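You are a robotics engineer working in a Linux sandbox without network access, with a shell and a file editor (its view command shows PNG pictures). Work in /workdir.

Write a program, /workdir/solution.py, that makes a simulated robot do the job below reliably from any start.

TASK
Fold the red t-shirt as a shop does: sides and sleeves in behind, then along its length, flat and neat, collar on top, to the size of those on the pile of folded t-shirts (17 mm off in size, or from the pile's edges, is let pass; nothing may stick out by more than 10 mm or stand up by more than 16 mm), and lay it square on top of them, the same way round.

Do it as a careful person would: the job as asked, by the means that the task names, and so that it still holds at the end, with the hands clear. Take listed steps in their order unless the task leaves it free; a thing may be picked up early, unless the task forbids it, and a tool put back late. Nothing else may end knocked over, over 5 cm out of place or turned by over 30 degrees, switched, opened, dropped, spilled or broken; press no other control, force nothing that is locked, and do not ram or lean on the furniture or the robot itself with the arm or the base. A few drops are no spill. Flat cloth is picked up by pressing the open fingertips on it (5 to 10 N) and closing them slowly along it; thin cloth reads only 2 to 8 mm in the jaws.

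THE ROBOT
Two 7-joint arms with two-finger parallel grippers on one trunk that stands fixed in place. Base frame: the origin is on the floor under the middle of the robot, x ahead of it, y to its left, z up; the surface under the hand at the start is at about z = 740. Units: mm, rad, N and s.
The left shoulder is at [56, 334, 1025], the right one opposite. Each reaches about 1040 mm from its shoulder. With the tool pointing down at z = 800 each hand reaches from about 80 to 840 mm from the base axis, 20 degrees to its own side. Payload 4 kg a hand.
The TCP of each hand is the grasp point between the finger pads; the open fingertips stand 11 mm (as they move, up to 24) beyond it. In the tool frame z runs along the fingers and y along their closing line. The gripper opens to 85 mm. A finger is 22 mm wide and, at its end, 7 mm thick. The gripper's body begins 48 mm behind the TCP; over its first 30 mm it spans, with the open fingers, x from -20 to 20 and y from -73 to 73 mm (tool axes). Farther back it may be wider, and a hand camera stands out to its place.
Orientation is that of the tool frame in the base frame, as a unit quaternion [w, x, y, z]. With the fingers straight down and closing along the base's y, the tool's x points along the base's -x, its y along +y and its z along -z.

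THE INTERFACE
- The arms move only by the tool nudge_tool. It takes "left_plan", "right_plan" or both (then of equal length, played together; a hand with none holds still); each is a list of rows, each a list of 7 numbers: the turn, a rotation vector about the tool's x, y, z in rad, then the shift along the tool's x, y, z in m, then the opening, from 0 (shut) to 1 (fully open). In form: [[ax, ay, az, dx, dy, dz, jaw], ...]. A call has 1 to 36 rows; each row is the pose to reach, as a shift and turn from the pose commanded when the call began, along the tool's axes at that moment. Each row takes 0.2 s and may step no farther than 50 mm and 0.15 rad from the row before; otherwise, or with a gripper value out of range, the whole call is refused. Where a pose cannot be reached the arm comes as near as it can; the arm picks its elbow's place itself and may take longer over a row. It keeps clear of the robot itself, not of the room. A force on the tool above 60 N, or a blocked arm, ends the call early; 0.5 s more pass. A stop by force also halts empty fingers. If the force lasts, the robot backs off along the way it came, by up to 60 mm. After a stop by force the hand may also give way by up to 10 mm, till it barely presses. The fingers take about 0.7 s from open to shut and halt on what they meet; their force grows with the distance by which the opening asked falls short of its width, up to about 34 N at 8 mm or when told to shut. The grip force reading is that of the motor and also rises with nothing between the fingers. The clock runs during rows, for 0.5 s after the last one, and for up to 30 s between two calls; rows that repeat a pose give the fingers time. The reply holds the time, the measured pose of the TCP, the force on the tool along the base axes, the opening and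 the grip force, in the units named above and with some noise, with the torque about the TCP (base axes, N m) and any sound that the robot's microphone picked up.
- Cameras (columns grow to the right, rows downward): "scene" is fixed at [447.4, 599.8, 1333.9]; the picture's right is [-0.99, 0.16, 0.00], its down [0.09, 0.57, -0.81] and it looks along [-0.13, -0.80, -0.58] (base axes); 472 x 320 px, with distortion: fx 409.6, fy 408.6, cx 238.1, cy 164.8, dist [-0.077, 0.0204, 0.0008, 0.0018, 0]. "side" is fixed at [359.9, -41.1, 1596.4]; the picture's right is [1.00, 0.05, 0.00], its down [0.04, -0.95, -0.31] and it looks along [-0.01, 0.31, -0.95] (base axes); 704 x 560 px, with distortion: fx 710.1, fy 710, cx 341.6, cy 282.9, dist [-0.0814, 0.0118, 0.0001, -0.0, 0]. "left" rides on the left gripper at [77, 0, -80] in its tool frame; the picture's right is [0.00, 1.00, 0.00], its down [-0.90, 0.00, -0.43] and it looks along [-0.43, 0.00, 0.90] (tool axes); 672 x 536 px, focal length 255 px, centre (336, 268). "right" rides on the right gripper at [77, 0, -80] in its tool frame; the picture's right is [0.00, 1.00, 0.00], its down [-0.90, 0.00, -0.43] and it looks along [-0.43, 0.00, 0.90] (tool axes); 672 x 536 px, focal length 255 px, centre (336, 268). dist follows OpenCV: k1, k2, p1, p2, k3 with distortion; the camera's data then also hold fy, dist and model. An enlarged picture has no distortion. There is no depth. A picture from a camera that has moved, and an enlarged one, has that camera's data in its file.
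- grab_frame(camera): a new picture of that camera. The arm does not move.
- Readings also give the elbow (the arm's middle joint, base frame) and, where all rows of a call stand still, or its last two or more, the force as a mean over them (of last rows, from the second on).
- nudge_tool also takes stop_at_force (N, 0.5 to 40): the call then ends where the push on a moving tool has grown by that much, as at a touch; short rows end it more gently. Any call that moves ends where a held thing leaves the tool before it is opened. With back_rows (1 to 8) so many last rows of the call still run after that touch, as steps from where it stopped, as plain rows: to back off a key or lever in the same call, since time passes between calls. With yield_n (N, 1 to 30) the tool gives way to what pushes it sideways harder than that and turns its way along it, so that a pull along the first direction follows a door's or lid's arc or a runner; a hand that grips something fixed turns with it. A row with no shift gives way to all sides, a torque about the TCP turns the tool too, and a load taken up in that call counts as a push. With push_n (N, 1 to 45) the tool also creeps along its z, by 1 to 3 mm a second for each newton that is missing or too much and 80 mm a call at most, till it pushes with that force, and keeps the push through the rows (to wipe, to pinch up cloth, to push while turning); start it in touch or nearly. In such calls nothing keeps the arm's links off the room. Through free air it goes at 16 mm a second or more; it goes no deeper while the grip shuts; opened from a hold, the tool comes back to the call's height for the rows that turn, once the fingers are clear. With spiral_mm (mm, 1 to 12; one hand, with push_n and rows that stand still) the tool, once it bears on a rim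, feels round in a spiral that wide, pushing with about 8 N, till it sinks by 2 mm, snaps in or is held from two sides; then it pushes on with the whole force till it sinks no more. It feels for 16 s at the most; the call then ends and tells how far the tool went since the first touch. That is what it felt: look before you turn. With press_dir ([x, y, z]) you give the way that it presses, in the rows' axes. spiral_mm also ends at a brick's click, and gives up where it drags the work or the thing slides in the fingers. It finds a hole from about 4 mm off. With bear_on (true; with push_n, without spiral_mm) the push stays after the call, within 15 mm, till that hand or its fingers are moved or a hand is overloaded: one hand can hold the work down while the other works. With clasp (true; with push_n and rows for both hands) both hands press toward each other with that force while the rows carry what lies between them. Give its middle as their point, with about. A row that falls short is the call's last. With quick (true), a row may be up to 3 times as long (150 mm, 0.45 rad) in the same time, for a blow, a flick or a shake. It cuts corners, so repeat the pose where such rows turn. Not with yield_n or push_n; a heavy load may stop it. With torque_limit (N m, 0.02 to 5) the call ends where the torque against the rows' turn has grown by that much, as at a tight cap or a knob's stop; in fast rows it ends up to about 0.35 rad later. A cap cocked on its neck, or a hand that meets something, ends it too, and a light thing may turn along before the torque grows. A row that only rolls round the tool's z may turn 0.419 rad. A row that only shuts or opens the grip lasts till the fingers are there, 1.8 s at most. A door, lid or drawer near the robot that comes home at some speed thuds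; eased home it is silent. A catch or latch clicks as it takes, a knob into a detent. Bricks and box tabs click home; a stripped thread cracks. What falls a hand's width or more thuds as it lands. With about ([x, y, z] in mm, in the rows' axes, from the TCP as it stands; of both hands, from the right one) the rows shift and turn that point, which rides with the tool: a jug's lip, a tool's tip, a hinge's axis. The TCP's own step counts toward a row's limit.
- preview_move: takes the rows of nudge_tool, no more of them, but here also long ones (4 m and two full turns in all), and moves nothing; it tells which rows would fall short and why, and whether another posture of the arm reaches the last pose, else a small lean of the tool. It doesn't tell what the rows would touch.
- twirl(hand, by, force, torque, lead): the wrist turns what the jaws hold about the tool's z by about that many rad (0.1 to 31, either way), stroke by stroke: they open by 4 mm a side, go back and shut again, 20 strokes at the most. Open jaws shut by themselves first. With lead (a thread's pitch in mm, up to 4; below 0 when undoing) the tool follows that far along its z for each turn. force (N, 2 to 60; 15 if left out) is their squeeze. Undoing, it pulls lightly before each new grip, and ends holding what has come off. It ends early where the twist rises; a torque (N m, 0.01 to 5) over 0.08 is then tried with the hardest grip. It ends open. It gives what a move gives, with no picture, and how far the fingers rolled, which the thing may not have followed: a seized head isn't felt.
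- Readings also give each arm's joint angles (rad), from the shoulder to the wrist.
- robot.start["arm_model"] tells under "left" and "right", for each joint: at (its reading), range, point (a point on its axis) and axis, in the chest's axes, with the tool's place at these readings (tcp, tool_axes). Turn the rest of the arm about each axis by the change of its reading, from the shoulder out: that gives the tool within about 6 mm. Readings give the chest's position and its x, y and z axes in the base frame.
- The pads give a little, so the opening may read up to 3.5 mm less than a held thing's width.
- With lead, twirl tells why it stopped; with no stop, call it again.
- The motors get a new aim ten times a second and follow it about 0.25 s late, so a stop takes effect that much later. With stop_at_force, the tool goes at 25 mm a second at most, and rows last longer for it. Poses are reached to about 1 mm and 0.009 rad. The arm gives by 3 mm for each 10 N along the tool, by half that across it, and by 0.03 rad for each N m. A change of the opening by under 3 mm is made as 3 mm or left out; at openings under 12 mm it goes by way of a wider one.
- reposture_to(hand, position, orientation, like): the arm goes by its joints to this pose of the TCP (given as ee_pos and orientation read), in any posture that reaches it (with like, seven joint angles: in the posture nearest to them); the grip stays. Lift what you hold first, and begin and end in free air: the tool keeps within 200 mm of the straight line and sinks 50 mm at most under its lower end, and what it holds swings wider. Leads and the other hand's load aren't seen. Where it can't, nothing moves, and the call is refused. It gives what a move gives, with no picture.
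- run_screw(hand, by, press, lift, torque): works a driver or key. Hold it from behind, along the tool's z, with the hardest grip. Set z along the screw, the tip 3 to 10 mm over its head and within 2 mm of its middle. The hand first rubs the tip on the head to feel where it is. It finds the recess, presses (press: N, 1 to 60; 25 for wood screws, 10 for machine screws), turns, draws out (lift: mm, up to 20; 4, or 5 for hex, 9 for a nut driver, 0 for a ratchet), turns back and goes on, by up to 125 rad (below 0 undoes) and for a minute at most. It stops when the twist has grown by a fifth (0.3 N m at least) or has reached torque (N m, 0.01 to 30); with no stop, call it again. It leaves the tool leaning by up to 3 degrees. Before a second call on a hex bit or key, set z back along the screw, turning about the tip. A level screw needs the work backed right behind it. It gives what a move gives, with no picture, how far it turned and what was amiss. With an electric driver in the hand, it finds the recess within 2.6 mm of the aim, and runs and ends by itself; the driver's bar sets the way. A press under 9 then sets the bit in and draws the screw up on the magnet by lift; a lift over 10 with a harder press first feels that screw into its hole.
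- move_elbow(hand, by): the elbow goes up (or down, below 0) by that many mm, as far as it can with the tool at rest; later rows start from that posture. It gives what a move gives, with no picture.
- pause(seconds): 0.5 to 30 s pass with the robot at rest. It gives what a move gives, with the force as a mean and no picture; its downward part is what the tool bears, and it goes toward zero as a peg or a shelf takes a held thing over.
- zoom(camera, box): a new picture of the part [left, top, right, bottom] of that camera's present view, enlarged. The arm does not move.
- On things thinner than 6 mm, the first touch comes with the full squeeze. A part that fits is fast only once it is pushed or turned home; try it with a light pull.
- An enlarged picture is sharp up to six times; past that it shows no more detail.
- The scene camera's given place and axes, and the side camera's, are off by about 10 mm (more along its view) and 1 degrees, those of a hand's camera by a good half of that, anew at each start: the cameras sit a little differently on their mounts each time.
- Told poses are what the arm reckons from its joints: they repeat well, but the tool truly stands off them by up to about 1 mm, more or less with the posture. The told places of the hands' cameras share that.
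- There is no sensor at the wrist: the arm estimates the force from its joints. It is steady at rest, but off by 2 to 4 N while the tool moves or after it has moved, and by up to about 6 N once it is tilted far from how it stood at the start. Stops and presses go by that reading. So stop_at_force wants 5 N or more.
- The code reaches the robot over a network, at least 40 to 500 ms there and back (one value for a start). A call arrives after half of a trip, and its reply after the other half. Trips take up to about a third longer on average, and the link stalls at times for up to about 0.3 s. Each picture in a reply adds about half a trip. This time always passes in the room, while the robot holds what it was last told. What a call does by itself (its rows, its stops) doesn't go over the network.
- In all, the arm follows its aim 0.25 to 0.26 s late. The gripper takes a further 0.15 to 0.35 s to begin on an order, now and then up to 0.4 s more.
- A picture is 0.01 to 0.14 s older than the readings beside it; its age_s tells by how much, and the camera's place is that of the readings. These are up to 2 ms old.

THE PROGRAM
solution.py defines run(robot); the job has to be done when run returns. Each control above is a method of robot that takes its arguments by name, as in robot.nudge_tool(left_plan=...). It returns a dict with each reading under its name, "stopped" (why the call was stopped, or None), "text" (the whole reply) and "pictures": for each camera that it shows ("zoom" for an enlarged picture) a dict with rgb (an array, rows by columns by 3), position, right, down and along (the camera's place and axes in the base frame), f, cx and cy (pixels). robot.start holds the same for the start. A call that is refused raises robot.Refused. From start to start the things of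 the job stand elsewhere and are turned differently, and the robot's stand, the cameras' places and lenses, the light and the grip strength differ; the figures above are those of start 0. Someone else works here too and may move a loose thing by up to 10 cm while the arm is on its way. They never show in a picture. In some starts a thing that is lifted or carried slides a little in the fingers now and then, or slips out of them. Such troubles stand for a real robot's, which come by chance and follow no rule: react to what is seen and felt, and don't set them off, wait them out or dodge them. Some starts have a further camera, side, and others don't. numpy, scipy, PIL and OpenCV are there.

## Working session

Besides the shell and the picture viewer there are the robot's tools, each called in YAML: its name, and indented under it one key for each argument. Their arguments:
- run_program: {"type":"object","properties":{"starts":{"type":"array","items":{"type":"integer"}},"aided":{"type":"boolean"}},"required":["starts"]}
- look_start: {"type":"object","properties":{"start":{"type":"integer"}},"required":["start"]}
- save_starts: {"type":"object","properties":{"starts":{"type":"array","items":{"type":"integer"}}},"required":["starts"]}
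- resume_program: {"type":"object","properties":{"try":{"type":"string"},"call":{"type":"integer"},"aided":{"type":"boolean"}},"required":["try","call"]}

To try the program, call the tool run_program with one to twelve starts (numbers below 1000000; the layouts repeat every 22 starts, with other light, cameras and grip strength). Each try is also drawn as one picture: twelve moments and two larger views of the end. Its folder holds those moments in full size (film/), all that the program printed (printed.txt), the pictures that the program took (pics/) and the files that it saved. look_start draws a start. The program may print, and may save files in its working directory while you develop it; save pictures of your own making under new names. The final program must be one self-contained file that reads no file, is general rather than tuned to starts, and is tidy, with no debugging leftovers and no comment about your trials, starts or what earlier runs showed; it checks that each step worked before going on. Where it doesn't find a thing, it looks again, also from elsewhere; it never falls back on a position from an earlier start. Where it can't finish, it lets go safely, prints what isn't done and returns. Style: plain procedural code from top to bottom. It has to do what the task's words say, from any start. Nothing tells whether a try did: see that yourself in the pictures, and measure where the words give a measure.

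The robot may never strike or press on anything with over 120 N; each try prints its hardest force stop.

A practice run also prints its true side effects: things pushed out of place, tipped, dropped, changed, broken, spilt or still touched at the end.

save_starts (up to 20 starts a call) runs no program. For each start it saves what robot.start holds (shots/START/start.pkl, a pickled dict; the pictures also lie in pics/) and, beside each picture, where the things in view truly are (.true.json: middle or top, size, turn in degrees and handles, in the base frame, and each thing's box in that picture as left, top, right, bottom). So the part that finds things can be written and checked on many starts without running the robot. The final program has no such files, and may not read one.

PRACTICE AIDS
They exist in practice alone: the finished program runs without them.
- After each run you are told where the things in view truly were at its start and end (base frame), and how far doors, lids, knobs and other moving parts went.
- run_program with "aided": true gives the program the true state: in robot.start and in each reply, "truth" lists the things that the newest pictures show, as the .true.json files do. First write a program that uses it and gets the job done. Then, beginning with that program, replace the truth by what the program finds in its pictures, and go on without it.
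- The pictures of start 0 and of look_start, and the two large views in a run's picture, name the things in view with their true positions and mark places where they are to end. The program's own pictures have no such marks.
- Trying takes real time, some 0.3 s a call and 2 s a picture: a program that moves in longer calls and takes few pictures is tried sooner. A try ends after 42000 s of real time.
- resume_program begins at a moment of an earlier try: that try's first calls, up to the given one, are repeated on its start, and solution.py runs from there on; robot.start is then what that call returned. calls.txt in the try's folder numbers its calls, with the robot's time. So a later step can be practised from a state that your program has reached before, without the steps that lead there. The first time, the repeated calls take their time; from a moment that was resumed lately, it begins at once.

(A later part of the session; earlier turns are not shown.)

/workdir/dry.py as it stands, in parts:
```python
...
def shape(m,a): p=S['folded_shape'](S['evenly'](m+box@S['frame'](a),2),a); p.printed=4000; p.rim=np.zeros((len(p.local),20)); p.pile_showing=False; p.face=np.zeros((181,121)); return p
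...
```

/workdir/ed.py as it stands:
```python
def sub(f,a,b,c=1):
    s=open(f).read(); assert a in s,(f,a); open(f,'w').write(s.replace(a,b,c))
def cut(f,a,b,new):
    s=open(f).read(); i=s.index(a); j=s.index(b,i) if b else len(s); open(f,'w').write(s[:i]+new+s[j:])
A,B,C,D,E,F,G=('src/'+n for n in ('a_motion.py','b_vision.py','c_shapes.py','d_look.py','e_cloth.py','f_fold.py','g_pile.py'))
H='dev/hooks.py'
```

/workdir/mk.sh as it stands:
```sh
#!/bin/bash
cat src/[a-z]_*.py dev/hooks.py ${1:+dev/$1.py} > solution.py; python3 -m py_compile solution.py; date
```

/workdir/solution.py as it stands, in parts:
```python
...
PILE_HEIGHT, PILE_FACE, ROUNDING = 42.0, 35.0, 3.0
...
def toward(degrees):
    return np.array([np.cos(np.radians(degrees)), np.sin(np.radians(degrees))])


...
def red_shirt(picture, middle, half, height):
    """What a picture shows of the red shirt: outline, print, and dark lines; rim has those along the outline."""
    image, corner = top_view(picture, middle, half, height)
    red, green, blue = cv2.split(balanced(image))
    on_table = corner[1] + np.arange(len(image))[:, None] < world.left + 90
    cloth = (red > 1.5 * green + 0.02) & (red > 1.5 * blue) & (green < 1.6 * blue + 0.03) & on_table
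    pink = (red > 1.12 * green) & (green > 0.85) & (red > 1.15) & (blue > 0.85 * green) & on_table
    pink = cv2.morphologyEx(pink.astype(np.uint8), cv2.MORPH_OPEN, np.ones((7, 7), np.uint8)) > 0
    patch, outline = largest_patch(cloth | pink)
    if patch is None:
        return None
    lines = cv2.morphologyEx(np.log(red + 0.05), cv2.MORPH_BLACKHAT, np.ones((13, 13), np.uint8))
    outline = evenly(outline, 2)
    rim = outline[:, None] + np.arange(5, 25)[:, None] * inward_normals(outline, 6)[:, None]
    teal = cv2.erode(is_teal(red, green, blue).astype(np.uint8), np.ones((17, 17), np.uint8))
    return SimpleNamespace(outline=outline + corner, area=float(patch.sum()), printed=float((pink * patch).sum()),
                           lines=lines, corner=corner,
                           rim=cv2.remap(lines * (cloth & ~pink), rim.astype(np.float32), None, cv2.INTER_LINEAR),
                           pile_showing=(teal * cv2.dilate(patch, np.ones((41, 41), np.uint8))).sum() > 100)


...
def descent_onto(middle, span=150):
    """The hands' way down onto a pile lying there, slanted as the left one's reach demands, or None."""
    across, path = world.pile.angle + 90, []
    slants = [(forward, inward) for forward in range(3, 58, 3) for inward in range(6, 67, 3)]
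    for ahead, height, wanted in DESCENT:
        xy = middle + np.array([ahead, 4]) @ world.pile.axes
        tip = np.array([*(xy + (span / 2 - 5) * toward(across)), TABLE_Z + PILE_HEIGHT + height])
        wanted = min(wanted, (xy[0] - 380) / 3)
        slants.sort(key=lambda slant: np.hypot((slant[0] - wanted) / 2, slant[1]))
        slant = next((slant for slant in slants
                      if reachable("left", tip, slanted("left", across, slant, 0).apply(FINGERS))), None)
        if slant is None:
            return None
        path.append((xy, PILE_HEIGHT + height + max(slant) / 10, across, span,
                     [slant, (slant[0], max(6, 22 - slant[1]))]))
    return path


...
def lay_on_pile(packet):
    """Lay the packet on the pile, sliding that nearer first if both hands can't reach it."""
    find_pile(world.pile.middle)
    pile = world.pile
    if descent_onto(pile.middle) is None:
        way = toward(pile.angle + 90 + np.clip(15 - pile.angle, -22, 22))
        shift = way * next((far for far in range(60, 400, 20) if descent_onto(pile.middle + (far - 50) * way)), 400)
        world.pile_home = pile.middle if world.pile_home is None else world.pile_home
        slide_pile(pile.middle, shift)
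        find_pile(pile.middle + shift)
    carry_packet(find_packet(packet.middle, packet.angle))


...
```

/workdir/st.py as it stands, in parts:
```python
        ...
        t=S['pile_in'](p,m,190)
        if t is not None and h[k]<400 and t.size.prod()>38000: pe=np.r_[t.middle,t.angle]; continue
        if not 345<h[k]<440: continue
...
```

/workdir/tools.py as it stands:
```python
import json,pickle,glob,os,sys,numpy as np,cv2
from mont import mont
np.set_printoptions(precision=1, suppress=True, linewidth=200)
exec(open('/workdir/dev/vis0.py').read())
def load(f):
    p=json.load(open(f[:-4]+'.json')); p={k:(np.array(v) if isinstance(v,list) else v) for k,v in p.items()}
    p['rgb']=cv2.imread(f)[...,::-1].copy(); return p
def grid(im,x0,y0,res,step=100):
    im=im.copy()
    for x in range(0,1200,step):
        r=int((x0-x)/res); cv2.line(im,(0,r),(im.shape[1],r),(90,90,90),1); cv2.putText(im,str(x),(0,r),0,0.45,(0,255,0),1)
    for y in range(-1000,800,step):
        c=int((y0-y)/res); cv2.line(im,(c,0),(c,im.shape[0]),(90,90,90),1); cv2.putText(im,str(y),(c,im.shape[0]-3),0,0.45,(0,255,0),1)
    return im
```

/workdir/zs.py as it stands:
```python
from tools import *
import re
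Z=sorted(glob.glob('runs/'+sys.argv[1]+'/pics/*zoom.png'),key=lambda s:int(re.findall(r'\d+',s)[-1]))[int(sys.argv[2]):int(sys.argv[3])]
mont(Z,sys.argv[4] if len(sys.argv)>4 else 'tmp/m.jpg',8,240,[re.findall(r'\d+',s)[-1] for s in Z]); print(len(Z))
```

run_program:
  starts: [506,507,508,509,510,511,512,513,514,515,516,517]
  aided: false

```text
start 506: the program ran to its end; ended at 306 s after 99 calls; force stops 0; side effects: none; picture: runs/053_start506/film.png
truly, at the start (base frame, mm): red t-shirt middle [438.0, 69.0, 762.0], its own corners (two of the hem, then the upper outer ends) [[389.0, 51.0, 745.0], [405.0, 64.0, 742.0], [487.0, 21.0, 741.0], [338.0, 126.0, 741.0]], the middle of its top edge [475.0, 122.0, 742.0], 23% lying open; folded teal t-shirt middle [531.0, -301.0, 771.0], turned -65.0 degrees; folded yellow t-shirt middle [538.0, -295.0, 750.0], turned -68.0 degrees
truly, at the end (base frame, mm): red t-shirt middle [518.0, -308.0, 793.0], its own corners (two of the hem, then the upper outer ends) [[588.0, -228.0, 786.0], [629.0, -336.0, 784.0], [586.0, -340.0, 797.0], [523.0, -265.0, 792.0]], the middle of its top edge [617.0, -251.0, 783.0], 28% lying open; folded teal t-shirt middle [531.0, -301.0, 771.0], turned -65.0 degrees; folded yellow t-shirt middle [538.0, -295.0, 750.0], turned -68.0 degrees
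The red shirt lies folded on the pile.

start 507: the program ran to its end; ended at 1645 s after 506 calls; force stops 0; side effects: none; picture: runs/053_start507/film.png
truly, at the start (base frame, mm): red t-shirt middle [601.0, -105.0, 762.0], its own corners (two of the hem, then the upper outer ends) [[549.0, -112.0, 745.0], [567.0, -103.0, 742.0], [639.0, -161.0, 741.0], [515.0, -28.0, 741.0]], the middle of its top edge [648.0, -60.0, 742.0], 23% lying open; folded teal t-shirt middle [638.0, -524.0, 771.0], turned -69.0 degrees; folded yellow t-shirt middle [646.0, -516.0, 750.0], turned -71.0 degrees
truly, at the end (base frame, mm): red t-shirt middle [619.0, -527.0, 794.0], its own corners (two of the hem, then the upper outer ends) [[664.0, -451.0, 788.0], [721.0, -548.0, 787.0], [694.0, -568.0, 796.0], [615.0, -503.0, 786.0]], the middle of its top edge [707.0, -454.0, 783.0], 28% lying open; folded teal t-shirt middle [640.0, -522.0, 771.0], turned -62.0 degrees; folded yellow t-shirt middle [646.0, -514.0, 750.0], turned -71.0 degrees
Not right yet: a part of it sticks out
Not right yet: it doesn't lie square on the pile
Not right yet: it measures [234. 212.] mm, the pile [233. 191.]
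Taking hold anew: the cloth wasn't caught
The red shirt lies folded on the pile.

start 508: the program ran to its end; ended at 277 s after 96 calls; force stops 0; side effects: none; picture: runs/053_start508/film.png
truly, at the start (base frame, mm): red t-shirt middle [540.0, 146.0, 762.0], its own corners (two of the hem, then the upper outer ends) [[490.0, 131.0, 745.0], [507.0, 142.0, 742.0], [586.0, 95.0, 741.0], [443.0, 209.0, 741.0]], the middle of its top edge [580.0, 197.0, 742.0], 23% lying open; folded teal t-shirt middle [588.0, -322.0, 771.0], turned -92.0 degrees; folded yellow t-shirt middle [598.0, -321.0, 750.0], turned -95.0 degrees
truly, at the end (base frame, mm): red t-shirt middle [578.0, -320.0, 794.0], its own corners (two of the hem, then the upper outer ends) [[665.0, -295.0, 789.0], [647.0, -384.0, 786.0], [596.0, -377.0, 797.0], [607.0, -268.0, 792.0]], the middle of its top edge [696.0, -318.0, 783.0], 28% lying open; folded teal t-shirt middle [587.0, -322.0, 771.0], turned -92.0 degrees; folded yellow t-shirt middle [598.0, -321.0, 750.0], turned -95.0 degrees
The red shirt lies folded on the pile.

start 509: the program ran to its end; ended at 300 s after 98 calls; force stops 0; side effects: none; picture: runs/053_start509/film.png
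truly, at the start (base frame, mm): red t-shirt middle [553.0, 156.0, 762.0], its own corners (two of the hem, then the upper outer ends) [[501.0, 147.0, 745.0], [520.0, 157.0, 742.0], [593.0, 101.0, 741.0], [464.0, 231.0, 741.0]], the middle of its top edge [599.0, 203.0, 742.0], 23% lying open; folded teal t-shirt middle [441.0, -292.0, 771.0], turned -108.0 degrees; folded yellow t-shirt middle [451.0, -291.0, 750.0], turned -110.0 degrees
truly, at the end (base frame, mm): red t-shirt middle [433.0, -291.0, 793.0], its own corners (two of the hem, then the upper outer ends) [[531.0, -270.0, 789.0], [507.0, -356.0, 786.0], [444.0, -327.0, 795.0], [451.0, -278.0, 788.0]], the middle of its top edge [541.0, -326.0, 783.0], 28% lying open; folded teal t-shirt middle [441.0, -292.0, 771.0], turned -108.0 degrees; folded yellow t-shirt middle [451.0, -291.0, 750.0], turned -110.0 degrees
The red shirt lies folded on the pile.

start 510: the program ran to its end; ended at 1371 s after 383 calls; force stops 0; side effects: none; picture: runs/053_start510/film.png
truly, at the start (base frame, mm): red t-shirt middle [546.0, -129.0, 762.0], its own corners (two of the hem, then the upper outer ends) [[499.0, -152.0, 745.0], [514.0, -137.0, 742.0], [600.0, -171.0, 741.0], [440.0, -82.0, 741.0]], the middle of its top edge [577.0, -72.0, 742.0], 22% lying open; folded teal t-shirt middle [576.0, -537.0, 771.0], turned -63.0 degrees; folded yellow t-shirt middle [582.0, -533.0, 750.0], turned -65.0 degrees
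truly, at the end (base frame, mm): red t-shirt middle [566.0, -541.0, 794.0], its own corners (two of the hem, then the upper outer ends) [[607.0, -468.0, 786.0], [668.0, -545.0, 783.0], [617.0, -555.0, 800.0], [563.0, -485.0, 801.0]], the middle of its top edge [668.0, -487.0, 783.0], 28% lying open; folded teal t-shirt middle [576.0, -537.0, 771.0], turned -62.0 degrees; folded yellow t-shirt middle [582.0, -533.0, 750.0], turned -65.0 degrees
Not right yet: its front isn't on top
Not right yet: its front isn't on top
The red shirt lies folded on the pile.

start 511: the program ran to its end; ended at 325 s after 105 calls; force stops 0; side effects: none; picture: runs/053_start511/film.png
truly, at the start (base frame, mm): red t-shirt middle [610.0, 16.0, 762.0], its own corners (two of the hem, then the upper outer ends) [[560.0, 3.0, 745.0], [577.0, 14.0, 742.0], [655.0, -35.0, 741.0], [516.0, 84.0, 741.0]], the middle of its top edge [652.0, 66.0, 742.0], 23% lying open; folded teal t-shirt middle [540.0, -384.0, 771.0], turned -114.0 degrees; folded yellow t-shirt middle [549.0, -380.0, 750.0], turned -117.0 degrees
truly, at the end (base frame, mm): red t-shirt middle [536.0, -380.0, 793.0], its own corners (two of the hem, then the upper outer ends) [[636.0, -373.0, 788.0], [584.0, -472.0, 784.0], [550.0, -423.0, 790.0], [593.0, -342.0, 795.0]], the middle of its top edge [643.0, -425.0, 783.0], 29% lying open; folded teal t-shirt middle [540.0, -384.0, 771.0], turned -114.0 degrees; folded yellow t-shirt middle [549.0, -380.0, 750.0], turned -117.0 degrees
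The red shirt lies folded on the pile.

start 512: the program ran to its end; ended at 347 s after 112 calls; force stops 0; side effects: none; picture: runs/053_start512/film.png
truly, at the start (base frame, mm): red t-shirt middle [564.0, -197.0, 762.0], its own corners (two of the hem, then the upper outer ends) [[512.0, -196.0, 745.0], [532.0, -190.0, 742.0], [593.0, -259.0, 741.0], [491.0, -108.0, 741.0]], the middle of its top edge [618.0, -160.0, 742.0], 23% lying open; folded teal t-shirt middle [529.0, -536.0, 771.0], turned -76.0 degrees; folded yellow t-shirt middle [539.0, -524.0, 750.0], turned -79.0 degrees
truly, at the end (base frame, mm): red t-shirt middle [515.0, -543.0, 794.0], its own corners (two of the hem, then the upper outer ends) [[568.0, -489.0, 785.0], [599.0, -579.0, 786.0], [561.0, -584.0, 800.0], [539.0, -503.0, 797.0]], the middle of its top edge [633.0, -516.0, 783.0], 28% lying open; folded teal t-shirt middle [529.0, -536.0, 771.0], turned -76.0 degrees; folded yellow t-shirt middle [539.0, -524.0, 750.0], turned -79.0 degrees
The red shirt lies folded on the pile.

start 513: the program ran to its end; ended at 277 s after 98 calls; force stops 0; side effects: none; picture: runs/053_start513/film.png
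truly, at the start (base frame, mm): red t-shirt middle [580.0, 66.0, 762.0], its own corners (two of the hem, then the upper outer ends) [[528.0, 61.0, 745.0], [547.0, 69.0, 742.0], [615.0, 8.0, 741.0], [498.0, 147.0, 741.0]], the middle of its top edge [630.0, 109.0, 742.0], 23% lying open; folded teal t-shirt middle [638.0, -275.0, 771.0], turned -114.0 degrees; folded yellow t-shirt middle [647.0, -270.0, 750.0], turned -117.0 degrees
truly, at the end (base frame, mm): red t-shirt middle [630.0, -273.0, 793.0], its own corners (two of the hem, then the upper outer ends) [[735.0, -262.0, 789.0], [698.0, -363.0, 787.0], [626.0, -306.0, 794.0], [657.0, -276.0, 787.0]], the middle of its top edge [727.0, -332.0, 783.0], 28% lying open; folded teal t-shirt middle [638.0, -275.0, 771.0], turned -114.0 degrees; folded yellow t-shirt middle [647.0, -270.0, 750.0], turned -117.0 degrees
The red shirt lies folded on the pile.

start 514: the program ran to its end; ended at 300 s after 100 calls; force stops 0; side effects: none; picture: runs/053_start514/film.png
truly, at the start (base frame, mm): red t-shirt middle [477.0, -17.0, 762.0], its own corners (two of the hem, then the upper outer ends) [[427.0, -3.0, 745.0], [448.0, -2.0, 742.0], [489.0, -84.0, 741.0], [430.0, 88.0, 741.0]], the middle of its top edge [539.0, 4.0, 742.0], 23% lying open; folded teal t-shirt middle [386.0, -342.0, 771.0], turned -73.0 degrees; folded yellow t-shirt middle [395.0, -331.0, 750.0], turned -76.0 degrees
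truly, at the end (base frame, mm): red t-shirt middle [374.0, -345.0, 793.0], its own corners (two of the hem, then the upper outer ends) [[454.0, -271.0, 787.0], [479.0, -375.0, 785.0], [409.0, -379.0, 793.0], [399.0, -330.0, 786.0]], the middle of its top edge [481.0, -306.0, 783.0], 27% lying open; folded teal t-shirt middle [386.0, -342.0, 771.0], turned -73.0 degrees; folded yellow t-shirt middle [395.0, -331.0, 750.0], turned -76.0 degrees
The red shirt lies folded on the pile.

start 515: the program ran to its end; ended at 543 s after 159 calls; force stops 0; side effects: none; picture: runs/053_start515/film.png
truly, at the start (base frame, mm): red t-shirt middle [454.0, -148.0, 762.0], its own corners (two of the hem, then the upper outer ends) [[404.0, -134.0, 745.0], [425.0, -133.0, 742.0], [465.0, -216.0, 741.0], [408.0, -42.0, 741.0]], the middle of its top edge [516.0, -127.0, 742.0], 23% lying open; folded teal t-shirt middle [580.0, -483.0, 771.0], turned -110.0 degrees; folded yellow t-shirt middle [589.0, -480.0, 750.0], turned -113.0 degrees
truly, at the end (base frame, mm): red t-shirt middle [566.0, -468.0, 794.0], its own corners (two of the hem, then the upper outer ends) [[663.0, -462.0, 791.0], [645.0, -529.0, 784.0], [567.0, -501.0, 796.0], [614.0, -420.0, 796.0]], the middle of its top edge [674.0, -502.0, 783.0], 27% lying open; folded teal t-shirt middle [577.0, -472.0, 771.0], turned -107.0 degrees; folded yellow t-shirt middle [587.0, -475.0, 750.0], turned -108.0 degrees
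The red shirt lies folded on the pile.

start 516: the program ran to its end; ended at 329 s after 103 calls; force stops 0; side effects: none; picture: runs/053_start516/film.png
truly, at the start (base frame, mm): red t-shirt middle [552.0, -36.0, 762.0], its own corners (two of the hem, then the upper outer ends) [[507.0, -63.0, 745.0], [520.0, -48.0, 742.0], [609.0, -73.0, 741.0], [442.0, 1.0, 741.0]], the middle of its top edge [577.0, 24.0, 742.0], 23% lying open; folded teal t-shirt middle [449.0, -464.0, 771.0], turned -89.0 degrees; folded yellow t-shirt middle [459.0, -460.0, 750.0], turned -91.0 degrees
truly, at the end (base frame, mm): red t-shirt middle [433.0, -462.0, 793.0], its own corners (two of the hem, then the upper outer ends) [[531.0, -415.0, 787.0], [539.0, -509.0, 790.0], [438.0, -505.0, 794.0], [472.0, -426.0, 791.0]], the middle of its top edge [544.0, -463.0, 783.0], 27% lying open; folded teal t-shirt middle [449.0, -464.0, 771.0], turned -89.0 degrees; folded yellow t-shirt middle [459.0, -460.0, 750.0], turned -91.0 degrees
The red shirt lies folded on the pile.

start 517: the program ran to its end; ended at 291 s after 96 calls; force stops 0; side effects: none; picture: runs/053_start517/film.png
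truly, at the start (base frame, mm): red t-shirt middle [625.0, -94.0, 762.0], its own corners (two of the hem, then the upper outer ends) [[574.0, -109.0, 745.0], [592.0, -97.0, 742.0], [670.0, -145.0, 741.0], [529.0, -29.0, 741.0]], the middle of its top edge [666.0, -44.0, 742.0], 23% lying open; folded teal t-shirt middle [676.0, -420.0, 771.0], turned -68.0 degrees; folded yellow t-shirt middle [684.0, -412.0, 750.0], turned -71.0 degrees
truly, at the end (base frame, mm): red t-shirt middle [673.0, -419.0, 793.0], its own corners (two of the hem, then the upper outer ends) [[714.0, -339.0, 786.0], [769.0, -452.0, 783.0], [727.0, -472.0, 800.0], [706.0, -373.0, 791.0]], the middle of its top edge [778.0, -368.0, 783.0], 29% lying open; folded teal t-shirt middle [673.0, -415.0, 771.0], turned -66.0 degrees; folded yellow t-shirt middle [683.0, -410.0, 750.0], turned -69.0 degrees
The red shirt lies folded on the pile.
```

```bash
cd /workdir; ls runs/053_start510/pics | wc -l; python3 chk.py '053*' 507=640,-522,-62 515=577,-472,-107 517=673,-415,-66; python3 zs.py 053_start510 6 80 tmp/m2.jpg
```

```text
152
506 L0 size [237. 193.] edges over pile (fold,right,collar,left) [9. 2. 2. 4.] turn 3.1 thick med/max 26.0 34 pleat 0.046
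507 L1 size [233. 197.] edges over pile (fold,right,collar,left) [13. -6. -4. 17.] turn 4.4 thick med/max 26.0 36 pleat 0.052
508 L2 size [235. 185.] edges over pile (fold,right,collar,left) [ 1. -5.  5.  1.] turn 0.1 thick med/max 20.0 26 pleat 0.047
509 L3 size [231. 190.] edges over pile (fold,right,collar,left) [ 0.  2.  3. -1.] turn 0.7 thick med/max 18.0 26 pleat 0.044
510 L4 size [234. 194.] edges over pile (fold,right,collar,left) [3. 2. 4. 3.] turn 1.1 thick med/max 22.0 32 pleat 0.056
511 L5 size [234. 193.] edges over pile (fold,right,collar,left) [0. 1. 5. 4.] turn 0.4 thick med/max 20.0 28 pleat 0.043
512 L6 size [234. 190.] edges over pile (fold,right,collar,left) [ 5.  5. -0. -4.] turn -0.3 thick med/max 22.0 34 pleat 0.044
513 L7 size [230. 194.] edges over pile (fold,right,collar,left) [2. 2. 0. 4.] turn -1.4 thick med/max 16.0 24 pleat 0.045
514 L8 size [231. 186.] edges over pile (fold,right,collar,left) [ 3. -5.  1.  2.] turn 2.4 thick med/max 18.0 28 pleat 0.049
515 L9 size [232. 187.] edges over pile (fold,right,collar,left) [ 2.  1. -0. -2.] turn -0.6 thick med/max 22.0 28 pleat 0.048
516 L10 size [227. 183.] edges over pile (fold,right,collar,left) [ 6. -4. -9.  1.] turn -1.9 thick med/max 20.0 30 pleat 0.048
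517 L11 size [235. 201.] edges over pile (fold,right,collar,left) [ 0. 14.  4. -2.] turn -1.5 thick med/max 24.0 32 pleat 0.045
65
```

View /workdir/tmp/m.jpg

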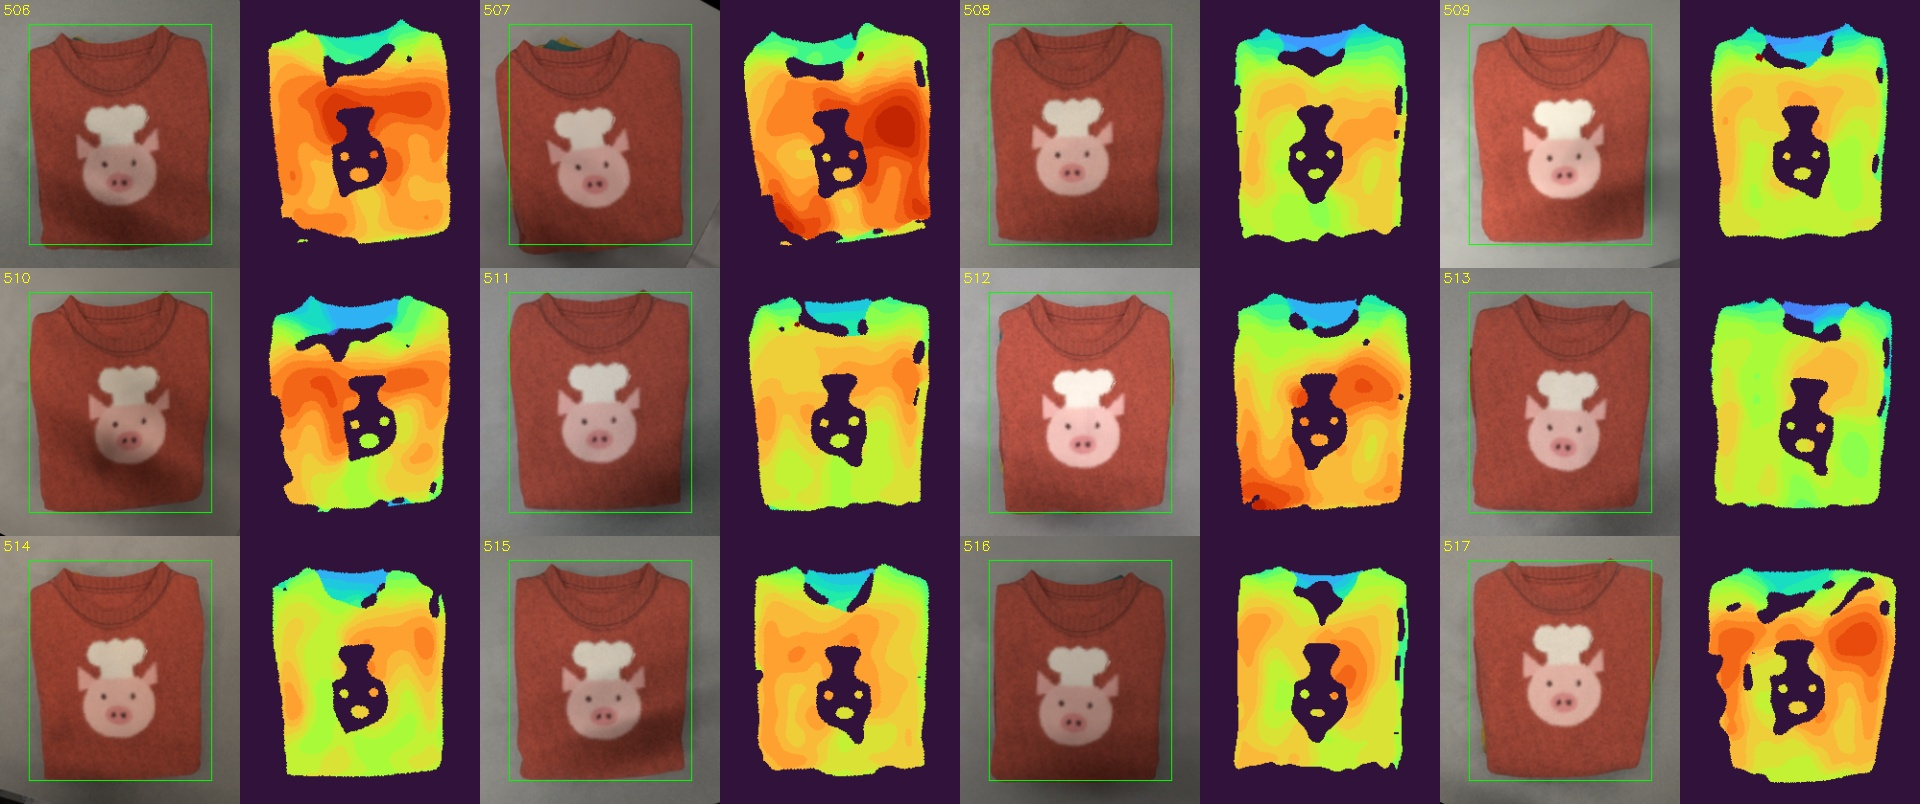

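View /workdir/tmp/m2.jpg

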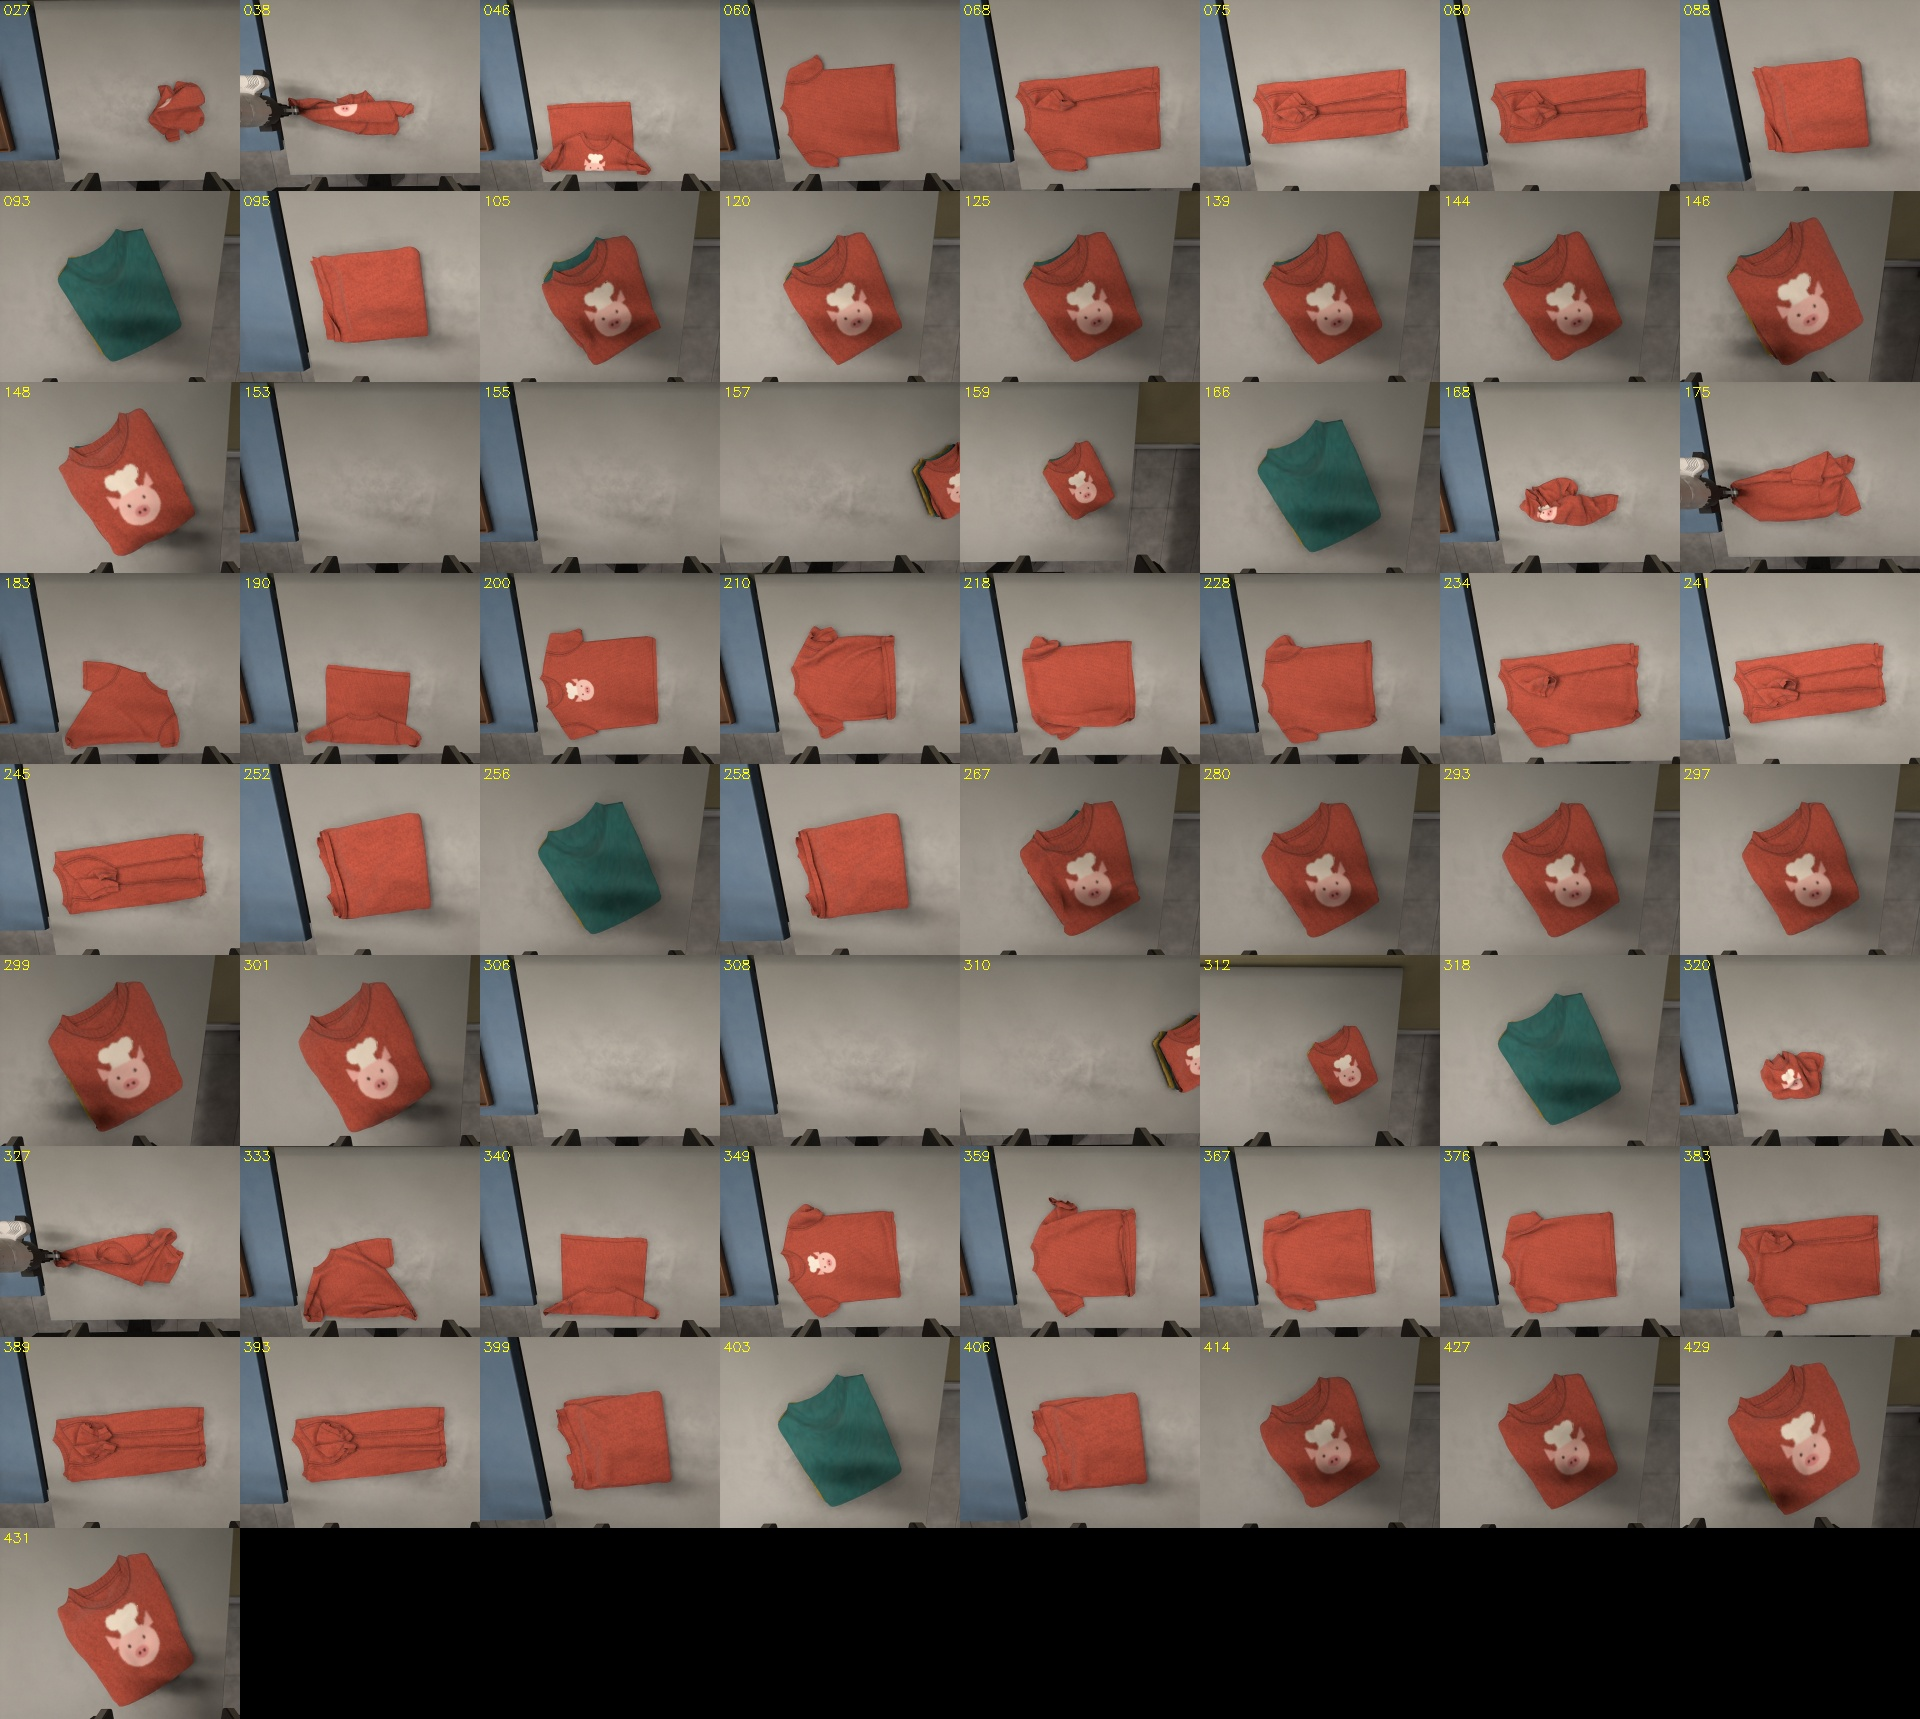

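```bash
cd /workdir && sed -i 's/pe=np.r_\[t.middle,t.angle\]; continue/pe=np.r_[t.middle,t.angle]; o.append("P"+str(pe.round().astype(int).tolist())) if str(n) in sys.argv[2:] else 0; continue/' st.py && python3 st.py '05[23]*' 507 517 463 | sed -E 's/(T \[[0-9,]+\]) (P[^ ]+ )?T \[[0-9,]+\]/\2\1/g'
```

```text
452 T [216,181] on [227,208][-2,9,0,10] on [235,194][2,2,5,4]
453 T [210,179] on [225,195][-5,3,0,4] on [234,190][-2,1,5,1]
454 T [228,183] on [221,203][-3,7,-5,7] on [229,189][-1,-1,1,1] on [229,190][-68,244,71,-235]
455 T [214,181] on [223,208][-5,11,0,9] on [231,201][-1,10,3,3] on [232,191][1,7,4,-5]
456 T [212,177] on [229,215][-4,21,-1,7] on [234,195][1,8,0,-1]
457 T [220,189] on [226,209][-4,10,1,11] on [229,198][-3,7,4,2]
458 T [215,176] on [222,204][-2,10,-6,5] on [231,192][3,4,-1,-1]
459 T [215,179] on [236,208][1,19,2,2] on [240,197][2,9,7,0]
460 T [217,175] on [220,199][-7,9,-1,2] on [231,193][-4,1,7,4]
461 T [222,172] on [226,199][-5,10,1,0] on [234,195][-2,7,6,-2]
463 P[636,-524,23] P[636,-523,23] T [218,190] on [221,217][5,14,-14,14] on [233,209][12,9,-5,12] on [226,209][3,9,-5,12] on [234,203][10,7,-4,8] on [226,203][2,6,-4,8] P[636,-523,23] P[636,-526,23] T [225,194] on [226,214][3,19,-13,9] on [230,201][7,13,-15,4] on [227,201][4,13,-15,6] on [227,191][6,4,-14,3]
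466 T [210,180] on [228,204][4,17,-13,0] on [231,190][7,5,-8,-2] on [225,191][2,4,-7,-2]
506 T [229,189] on [226,203][2,9,-5,5] on [236,192][7,1,2,3]
507 P[636,-525,23] P[637,-524,23] T [220,185] on [234,222][8,20,-3,13] on [240,209][13,10,0,11] on [234,209][6,10,-1,11] on [241,203][13,7,0,8] on [234,203][0,11,5,4] P[641,-525,22] P[641,-524,22] T [219,191] on [238,223][5,25,-5,11] on [242,210][10,14,2,7] on [237,210][5,14,2,7] on [242,201][25,2,0,22] on [234,202][10,2,2,20] P[631,-518,30] P[631,-518,30] T [222,197] on [222,224][-1,18,-8,19] on [232,213][5,13,-2,12] on [235,210][6,12,-2,10] on [234,212][5,12,-2,12] P[631,-517,30] P[631,-518,30] T [217,187] on [231,206][13,1,-8,16] on [240,197][18,1,0,10] on [233,197][5,3,2,6]
508 T [216,177] on [227,203][-4,5,3,10] on [234,185][0,-3,5,0]
509 T [218,181] on [223,197][-3,8,-1,1] on [231,189][-1,3,2,-3]
510 T [218,177] on [218,203][7,9,-18,6] on [228,193][8,5,-9,0] on [222,193][0,5,-9,0] on [226,185][7,-2,-8,-2] on [221,186][1,-1,-8,-2] T [221,189] on [229,208][1,19,-6,0] on [232,199][6,9,-5,3] on [232,191][7,3,-6,0] on [225,192][1,3,-6,0] T [216,181] on [225,203][0,7,-4,8] on [233,194][1,4,3,2]
511 T [214,181] on [227,197][-4,3,0,6] on [233,193][-1,2,5,2]
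512 T [219,180] on [235,197][3,12,3,-1] on [242,189][10,5,3,-4] on [233,190][2,5,2,-4]
513 T [220,180] on [225,205][-3,6,-1,11] on [229,194][0,5,2,1]
514 T [216,180] on [221,189][-1,-6,-6,7] on [231,185][2,-3,1,0]
515 T [217,181] on [227,192][-1,6,-3,-2] on [231,186][2,4,-1,-4] on [232,187][-8,43,10,-43]
516 T [230,183] on [220,192][2,1,-9,5] on [226,183][4,-2,-6,3]
517 P[678,-422,22] P[678,-422,22] T [222,178] on [228,211][-3,17,0,6] on [235,200][3,4,4,8]
```

View /workdir/tmp/m.jpg

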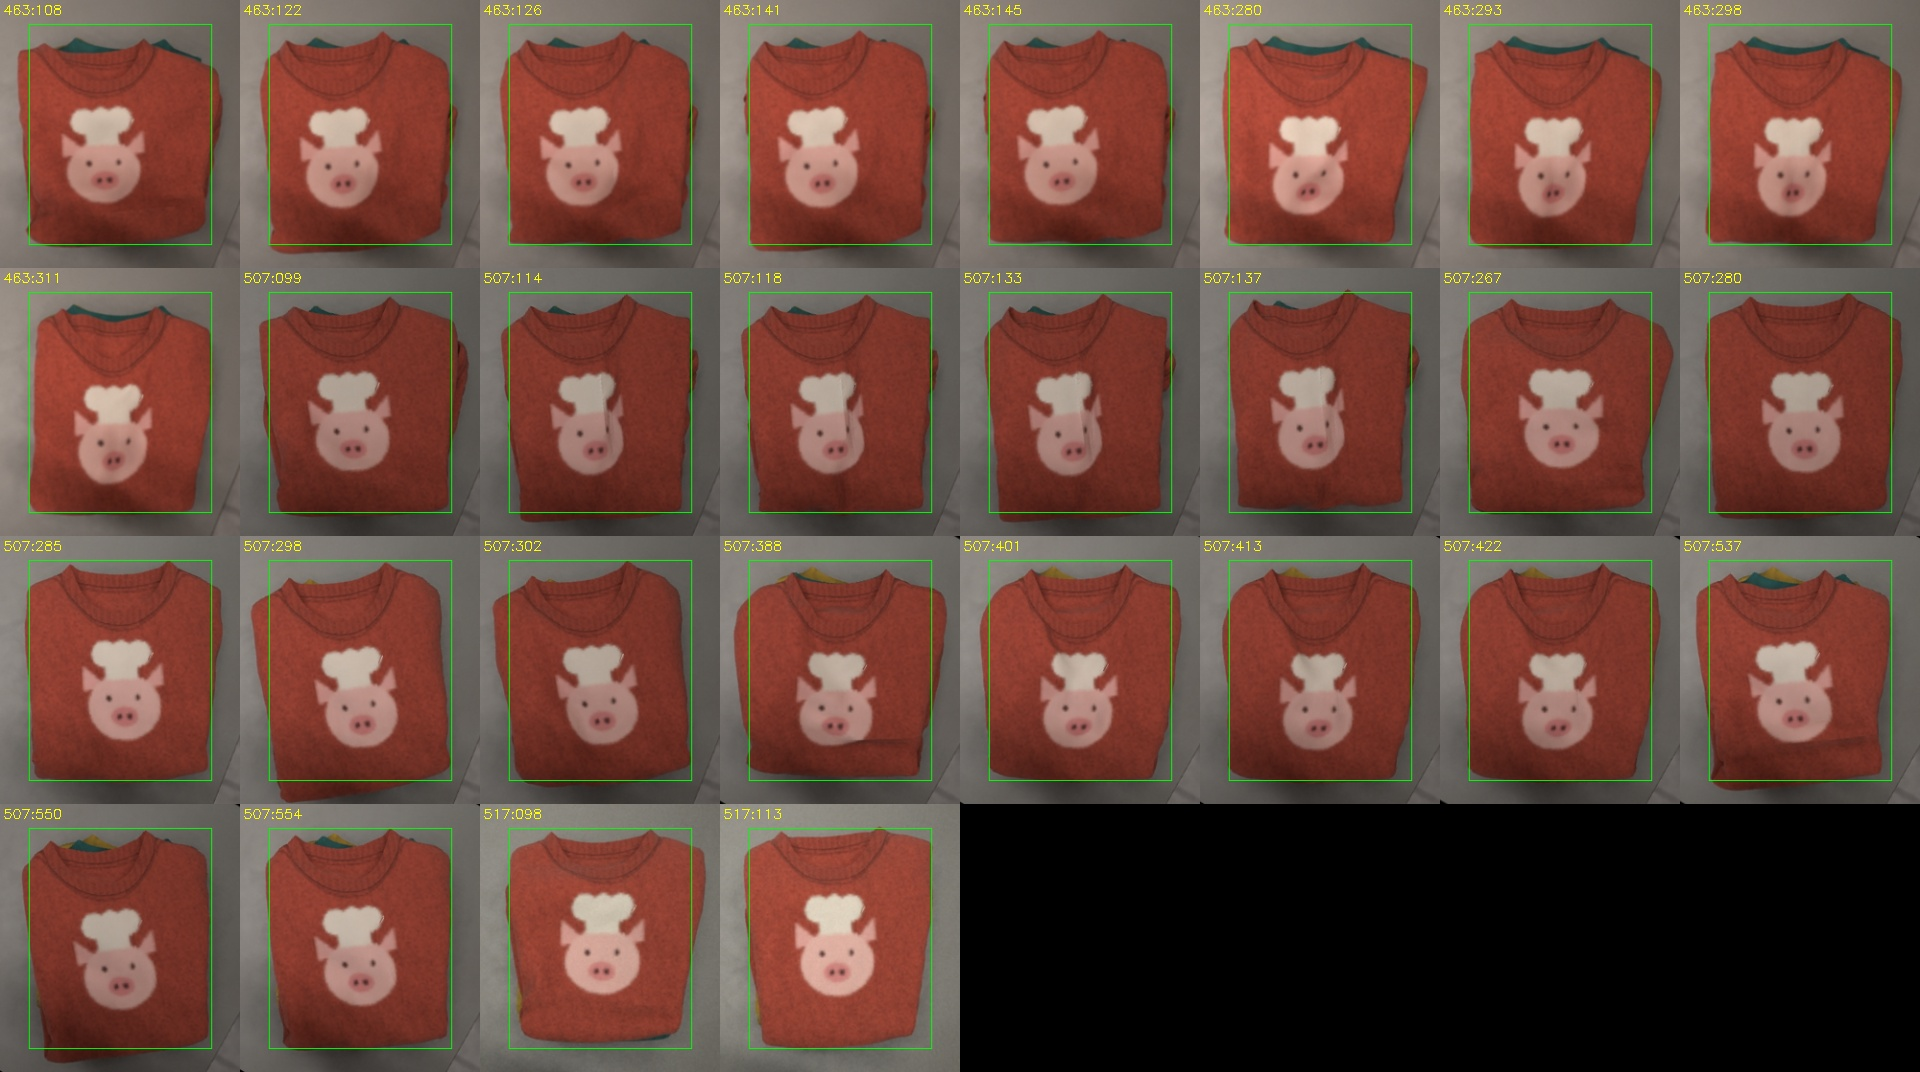

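```bash
cd /workdir && cat > tmp/e.py <<'EOF'
from ed import *
sub(C,'''    teal = cv2.erode(''','''    printed = cv2.morphologyEx(patch * (pink | ~cloth), cv2.MORPH_OPEN, np.ones((7, 7), np.uint8))
    teal = cv2.erode(''')
sub(C,'printed=float((pink * patch).sum())','printed=float(printed.sum())')
sub(G,'for inward in range(6, 67, 3)]','for inward in range(6, 52, 3)]')
sub(G,'''        path.append((xy, PILE_HEIGHT + height + max(slant) / 10, across, span,
''','''        path.append((xy + (slant[1] - 15) / 7 * toward(across), PILE_HEIGHT + height + max(slant) / 10, across, span,
''')
sub(G,'for far in range(60, 400, 20) if descent_onto(pile.middle + (far - 50) * way)','for far in range(80, 400, 20) if descent_onto(pile.middle + (far - 70) * way)')
EOF
python3 tmp/e.py; cat > tmp/e2.py <<'EOF'
from tools import *
import re
S={}; exec(''.join(open(f).read() for f in sorted(glob.glob('src/[a-z]_*.py'))),S); w=S['world']; w.log=lambda *a:None
O={}; exec(open('runs/053_start510/solution.py').read(),O); O['world'].correction=w.correction=np.zeros(6); O['world'].left=w.left=np.inf
on=[];fl=[]
for d in sorted(glob.glob('runs/05[023]*')):
    for f in sorted(glob.glob(d+'/pics/*zoom.png'))[6:]:
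        h=json.load(open(f[:-4]+'.json'))['position'][2]-740
        if h<400: continue
        p=load(f); c=p['position']; ray=p['along']+p['right']*(p['rgb'].shape[1]/2-p['cx'])/p['f']+p['down']*(p['rgb'].shape[0]/2-p['cy'])/p['f']; m=(c+ray*(780-c[2])/ray[2])[:2]
        a=(p,m,190,62) if h<440 else (p,m+[40,0],340,3)
        s=S['red_shirt'](*a)
        if s is None: continue
        o=O['red_shirt'](*a).printed
        if h<440: on.append((o,s.printed))
        elif s.area>110000 and S['edges_in_place'](S['flat_pose'](s,range(-110,-60,6)))[0]: fl.append((int(o),int(s.printed)))
print(len(on),np.percentile(on,[0,5,50,100],axis=0).T); print(len(fl),sorted(set(fl)))
P=eval(re.search(r'_PILES=(.*)',open('dev/hooks.py').read())[1]); w.far=950
for L in (1,4,6,9,11,14,16,18,19):
    ax=S['frame'](P[L][2]); r=S['tool_pose']('right',S['waypoint'](P[L][:2]-130*ax[1],-2,P[L][2]-90,25*ax[1],1))[1].as_matrix()
    r2=S['tool_pose']('right',S['waypoint'](P[L][:2]-100*ax[1],-2,P[L][2]-90,25*ax[1],1))[1].as_matrix(); print(L,(r[2,:2]*[11,46]).round(1),(r2[2,:2]*[11,46]).round(1))
EOF
timeout 500 python3 tmp/e2.py; ./mk.sh; timeout 70 python3 dry.py 1 4 6 9 11 14 16 18 19 2>&1 | sed 's/{.*//'
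```

```text
121 [[2169. 2364. 4149. 4912.]
 [5282. 5666. 6253. 7171.]]
62 [(0, 0), (4552, 6640), (4615, 6738), (4653, 6806), (4695, 6791), (4702, 6833), (4805, 7078)]
1 [-2.4 -9.1] [-3.  -7.1]
4 [-2.8 -5.3] [-3.6 -3.2]
6 [-4.6  0. ] [-4.6  0. ]
9 [-4.6  0. ] [-4.6  0. ]
11 [-3.  -8.5] [-3.6 -6.2]
14 [-4.6  0. ] [-4.6  0. ]
16 [-4.6  0. ] [-4.6  0. ]
18 [-4.3 -2.6] [-4.6 -0.7]
19 [-4.6  0. ] [-4.6  0. ]
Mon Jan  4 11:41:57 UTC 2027
1 [585 105] [('slide', array([-36., 135.])), [(33, 33), (36, 30), (33, 21), (21, 18), (27, 15)], None, ('slide', array([  36., -135.]))] 
4 [530.  98.] [('slide', array([-26.,  97.])), [(15, 36), (21, 33), (12, 27), (21, 24), (18, 24)], None, ('slide', array([ 26., -97.]))] 
6 [530. -10.] [('slide', array([-21.,  77.])), [(27, 36), (30, 33), (21, 24), (21, 18), (15, 18)], None, ('slide', array([ 21., -77.]))] 
9 [530.  48.] [('slide', array([ -3., 100.])), [(57, 18), (57, 15), (39, 6), (21, 6), (27, 6)], None, ('slide', array([   3., -100.]))] 
11 [585 105] [[(21, 51), (24, 48), (24, 36), (21, 30), (24, 27)], None] 
14 [ 530. -154.] [('slide', array([ 17., 320.])), [(57, 12), (57, 6), (36, 6), (21, 6), (18, 6)], None, ('slide', array([ -17., -320.]))] 
16 [585 105] [[(54, 48), (54, 45), (51, 18), (36, 9), (30, 6)], None] 
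18 [585 105] [('slide', array([-21.,  77.])), [(48, 30), (51, 27), (33, 18), (30, 9), (30, 6)], None, ('slide', array([ 21., -77.]))] 
19 [530 105] [[(39, 48), (30, 48), (30, 33), (24, 24), (27, 21)], None] 
```

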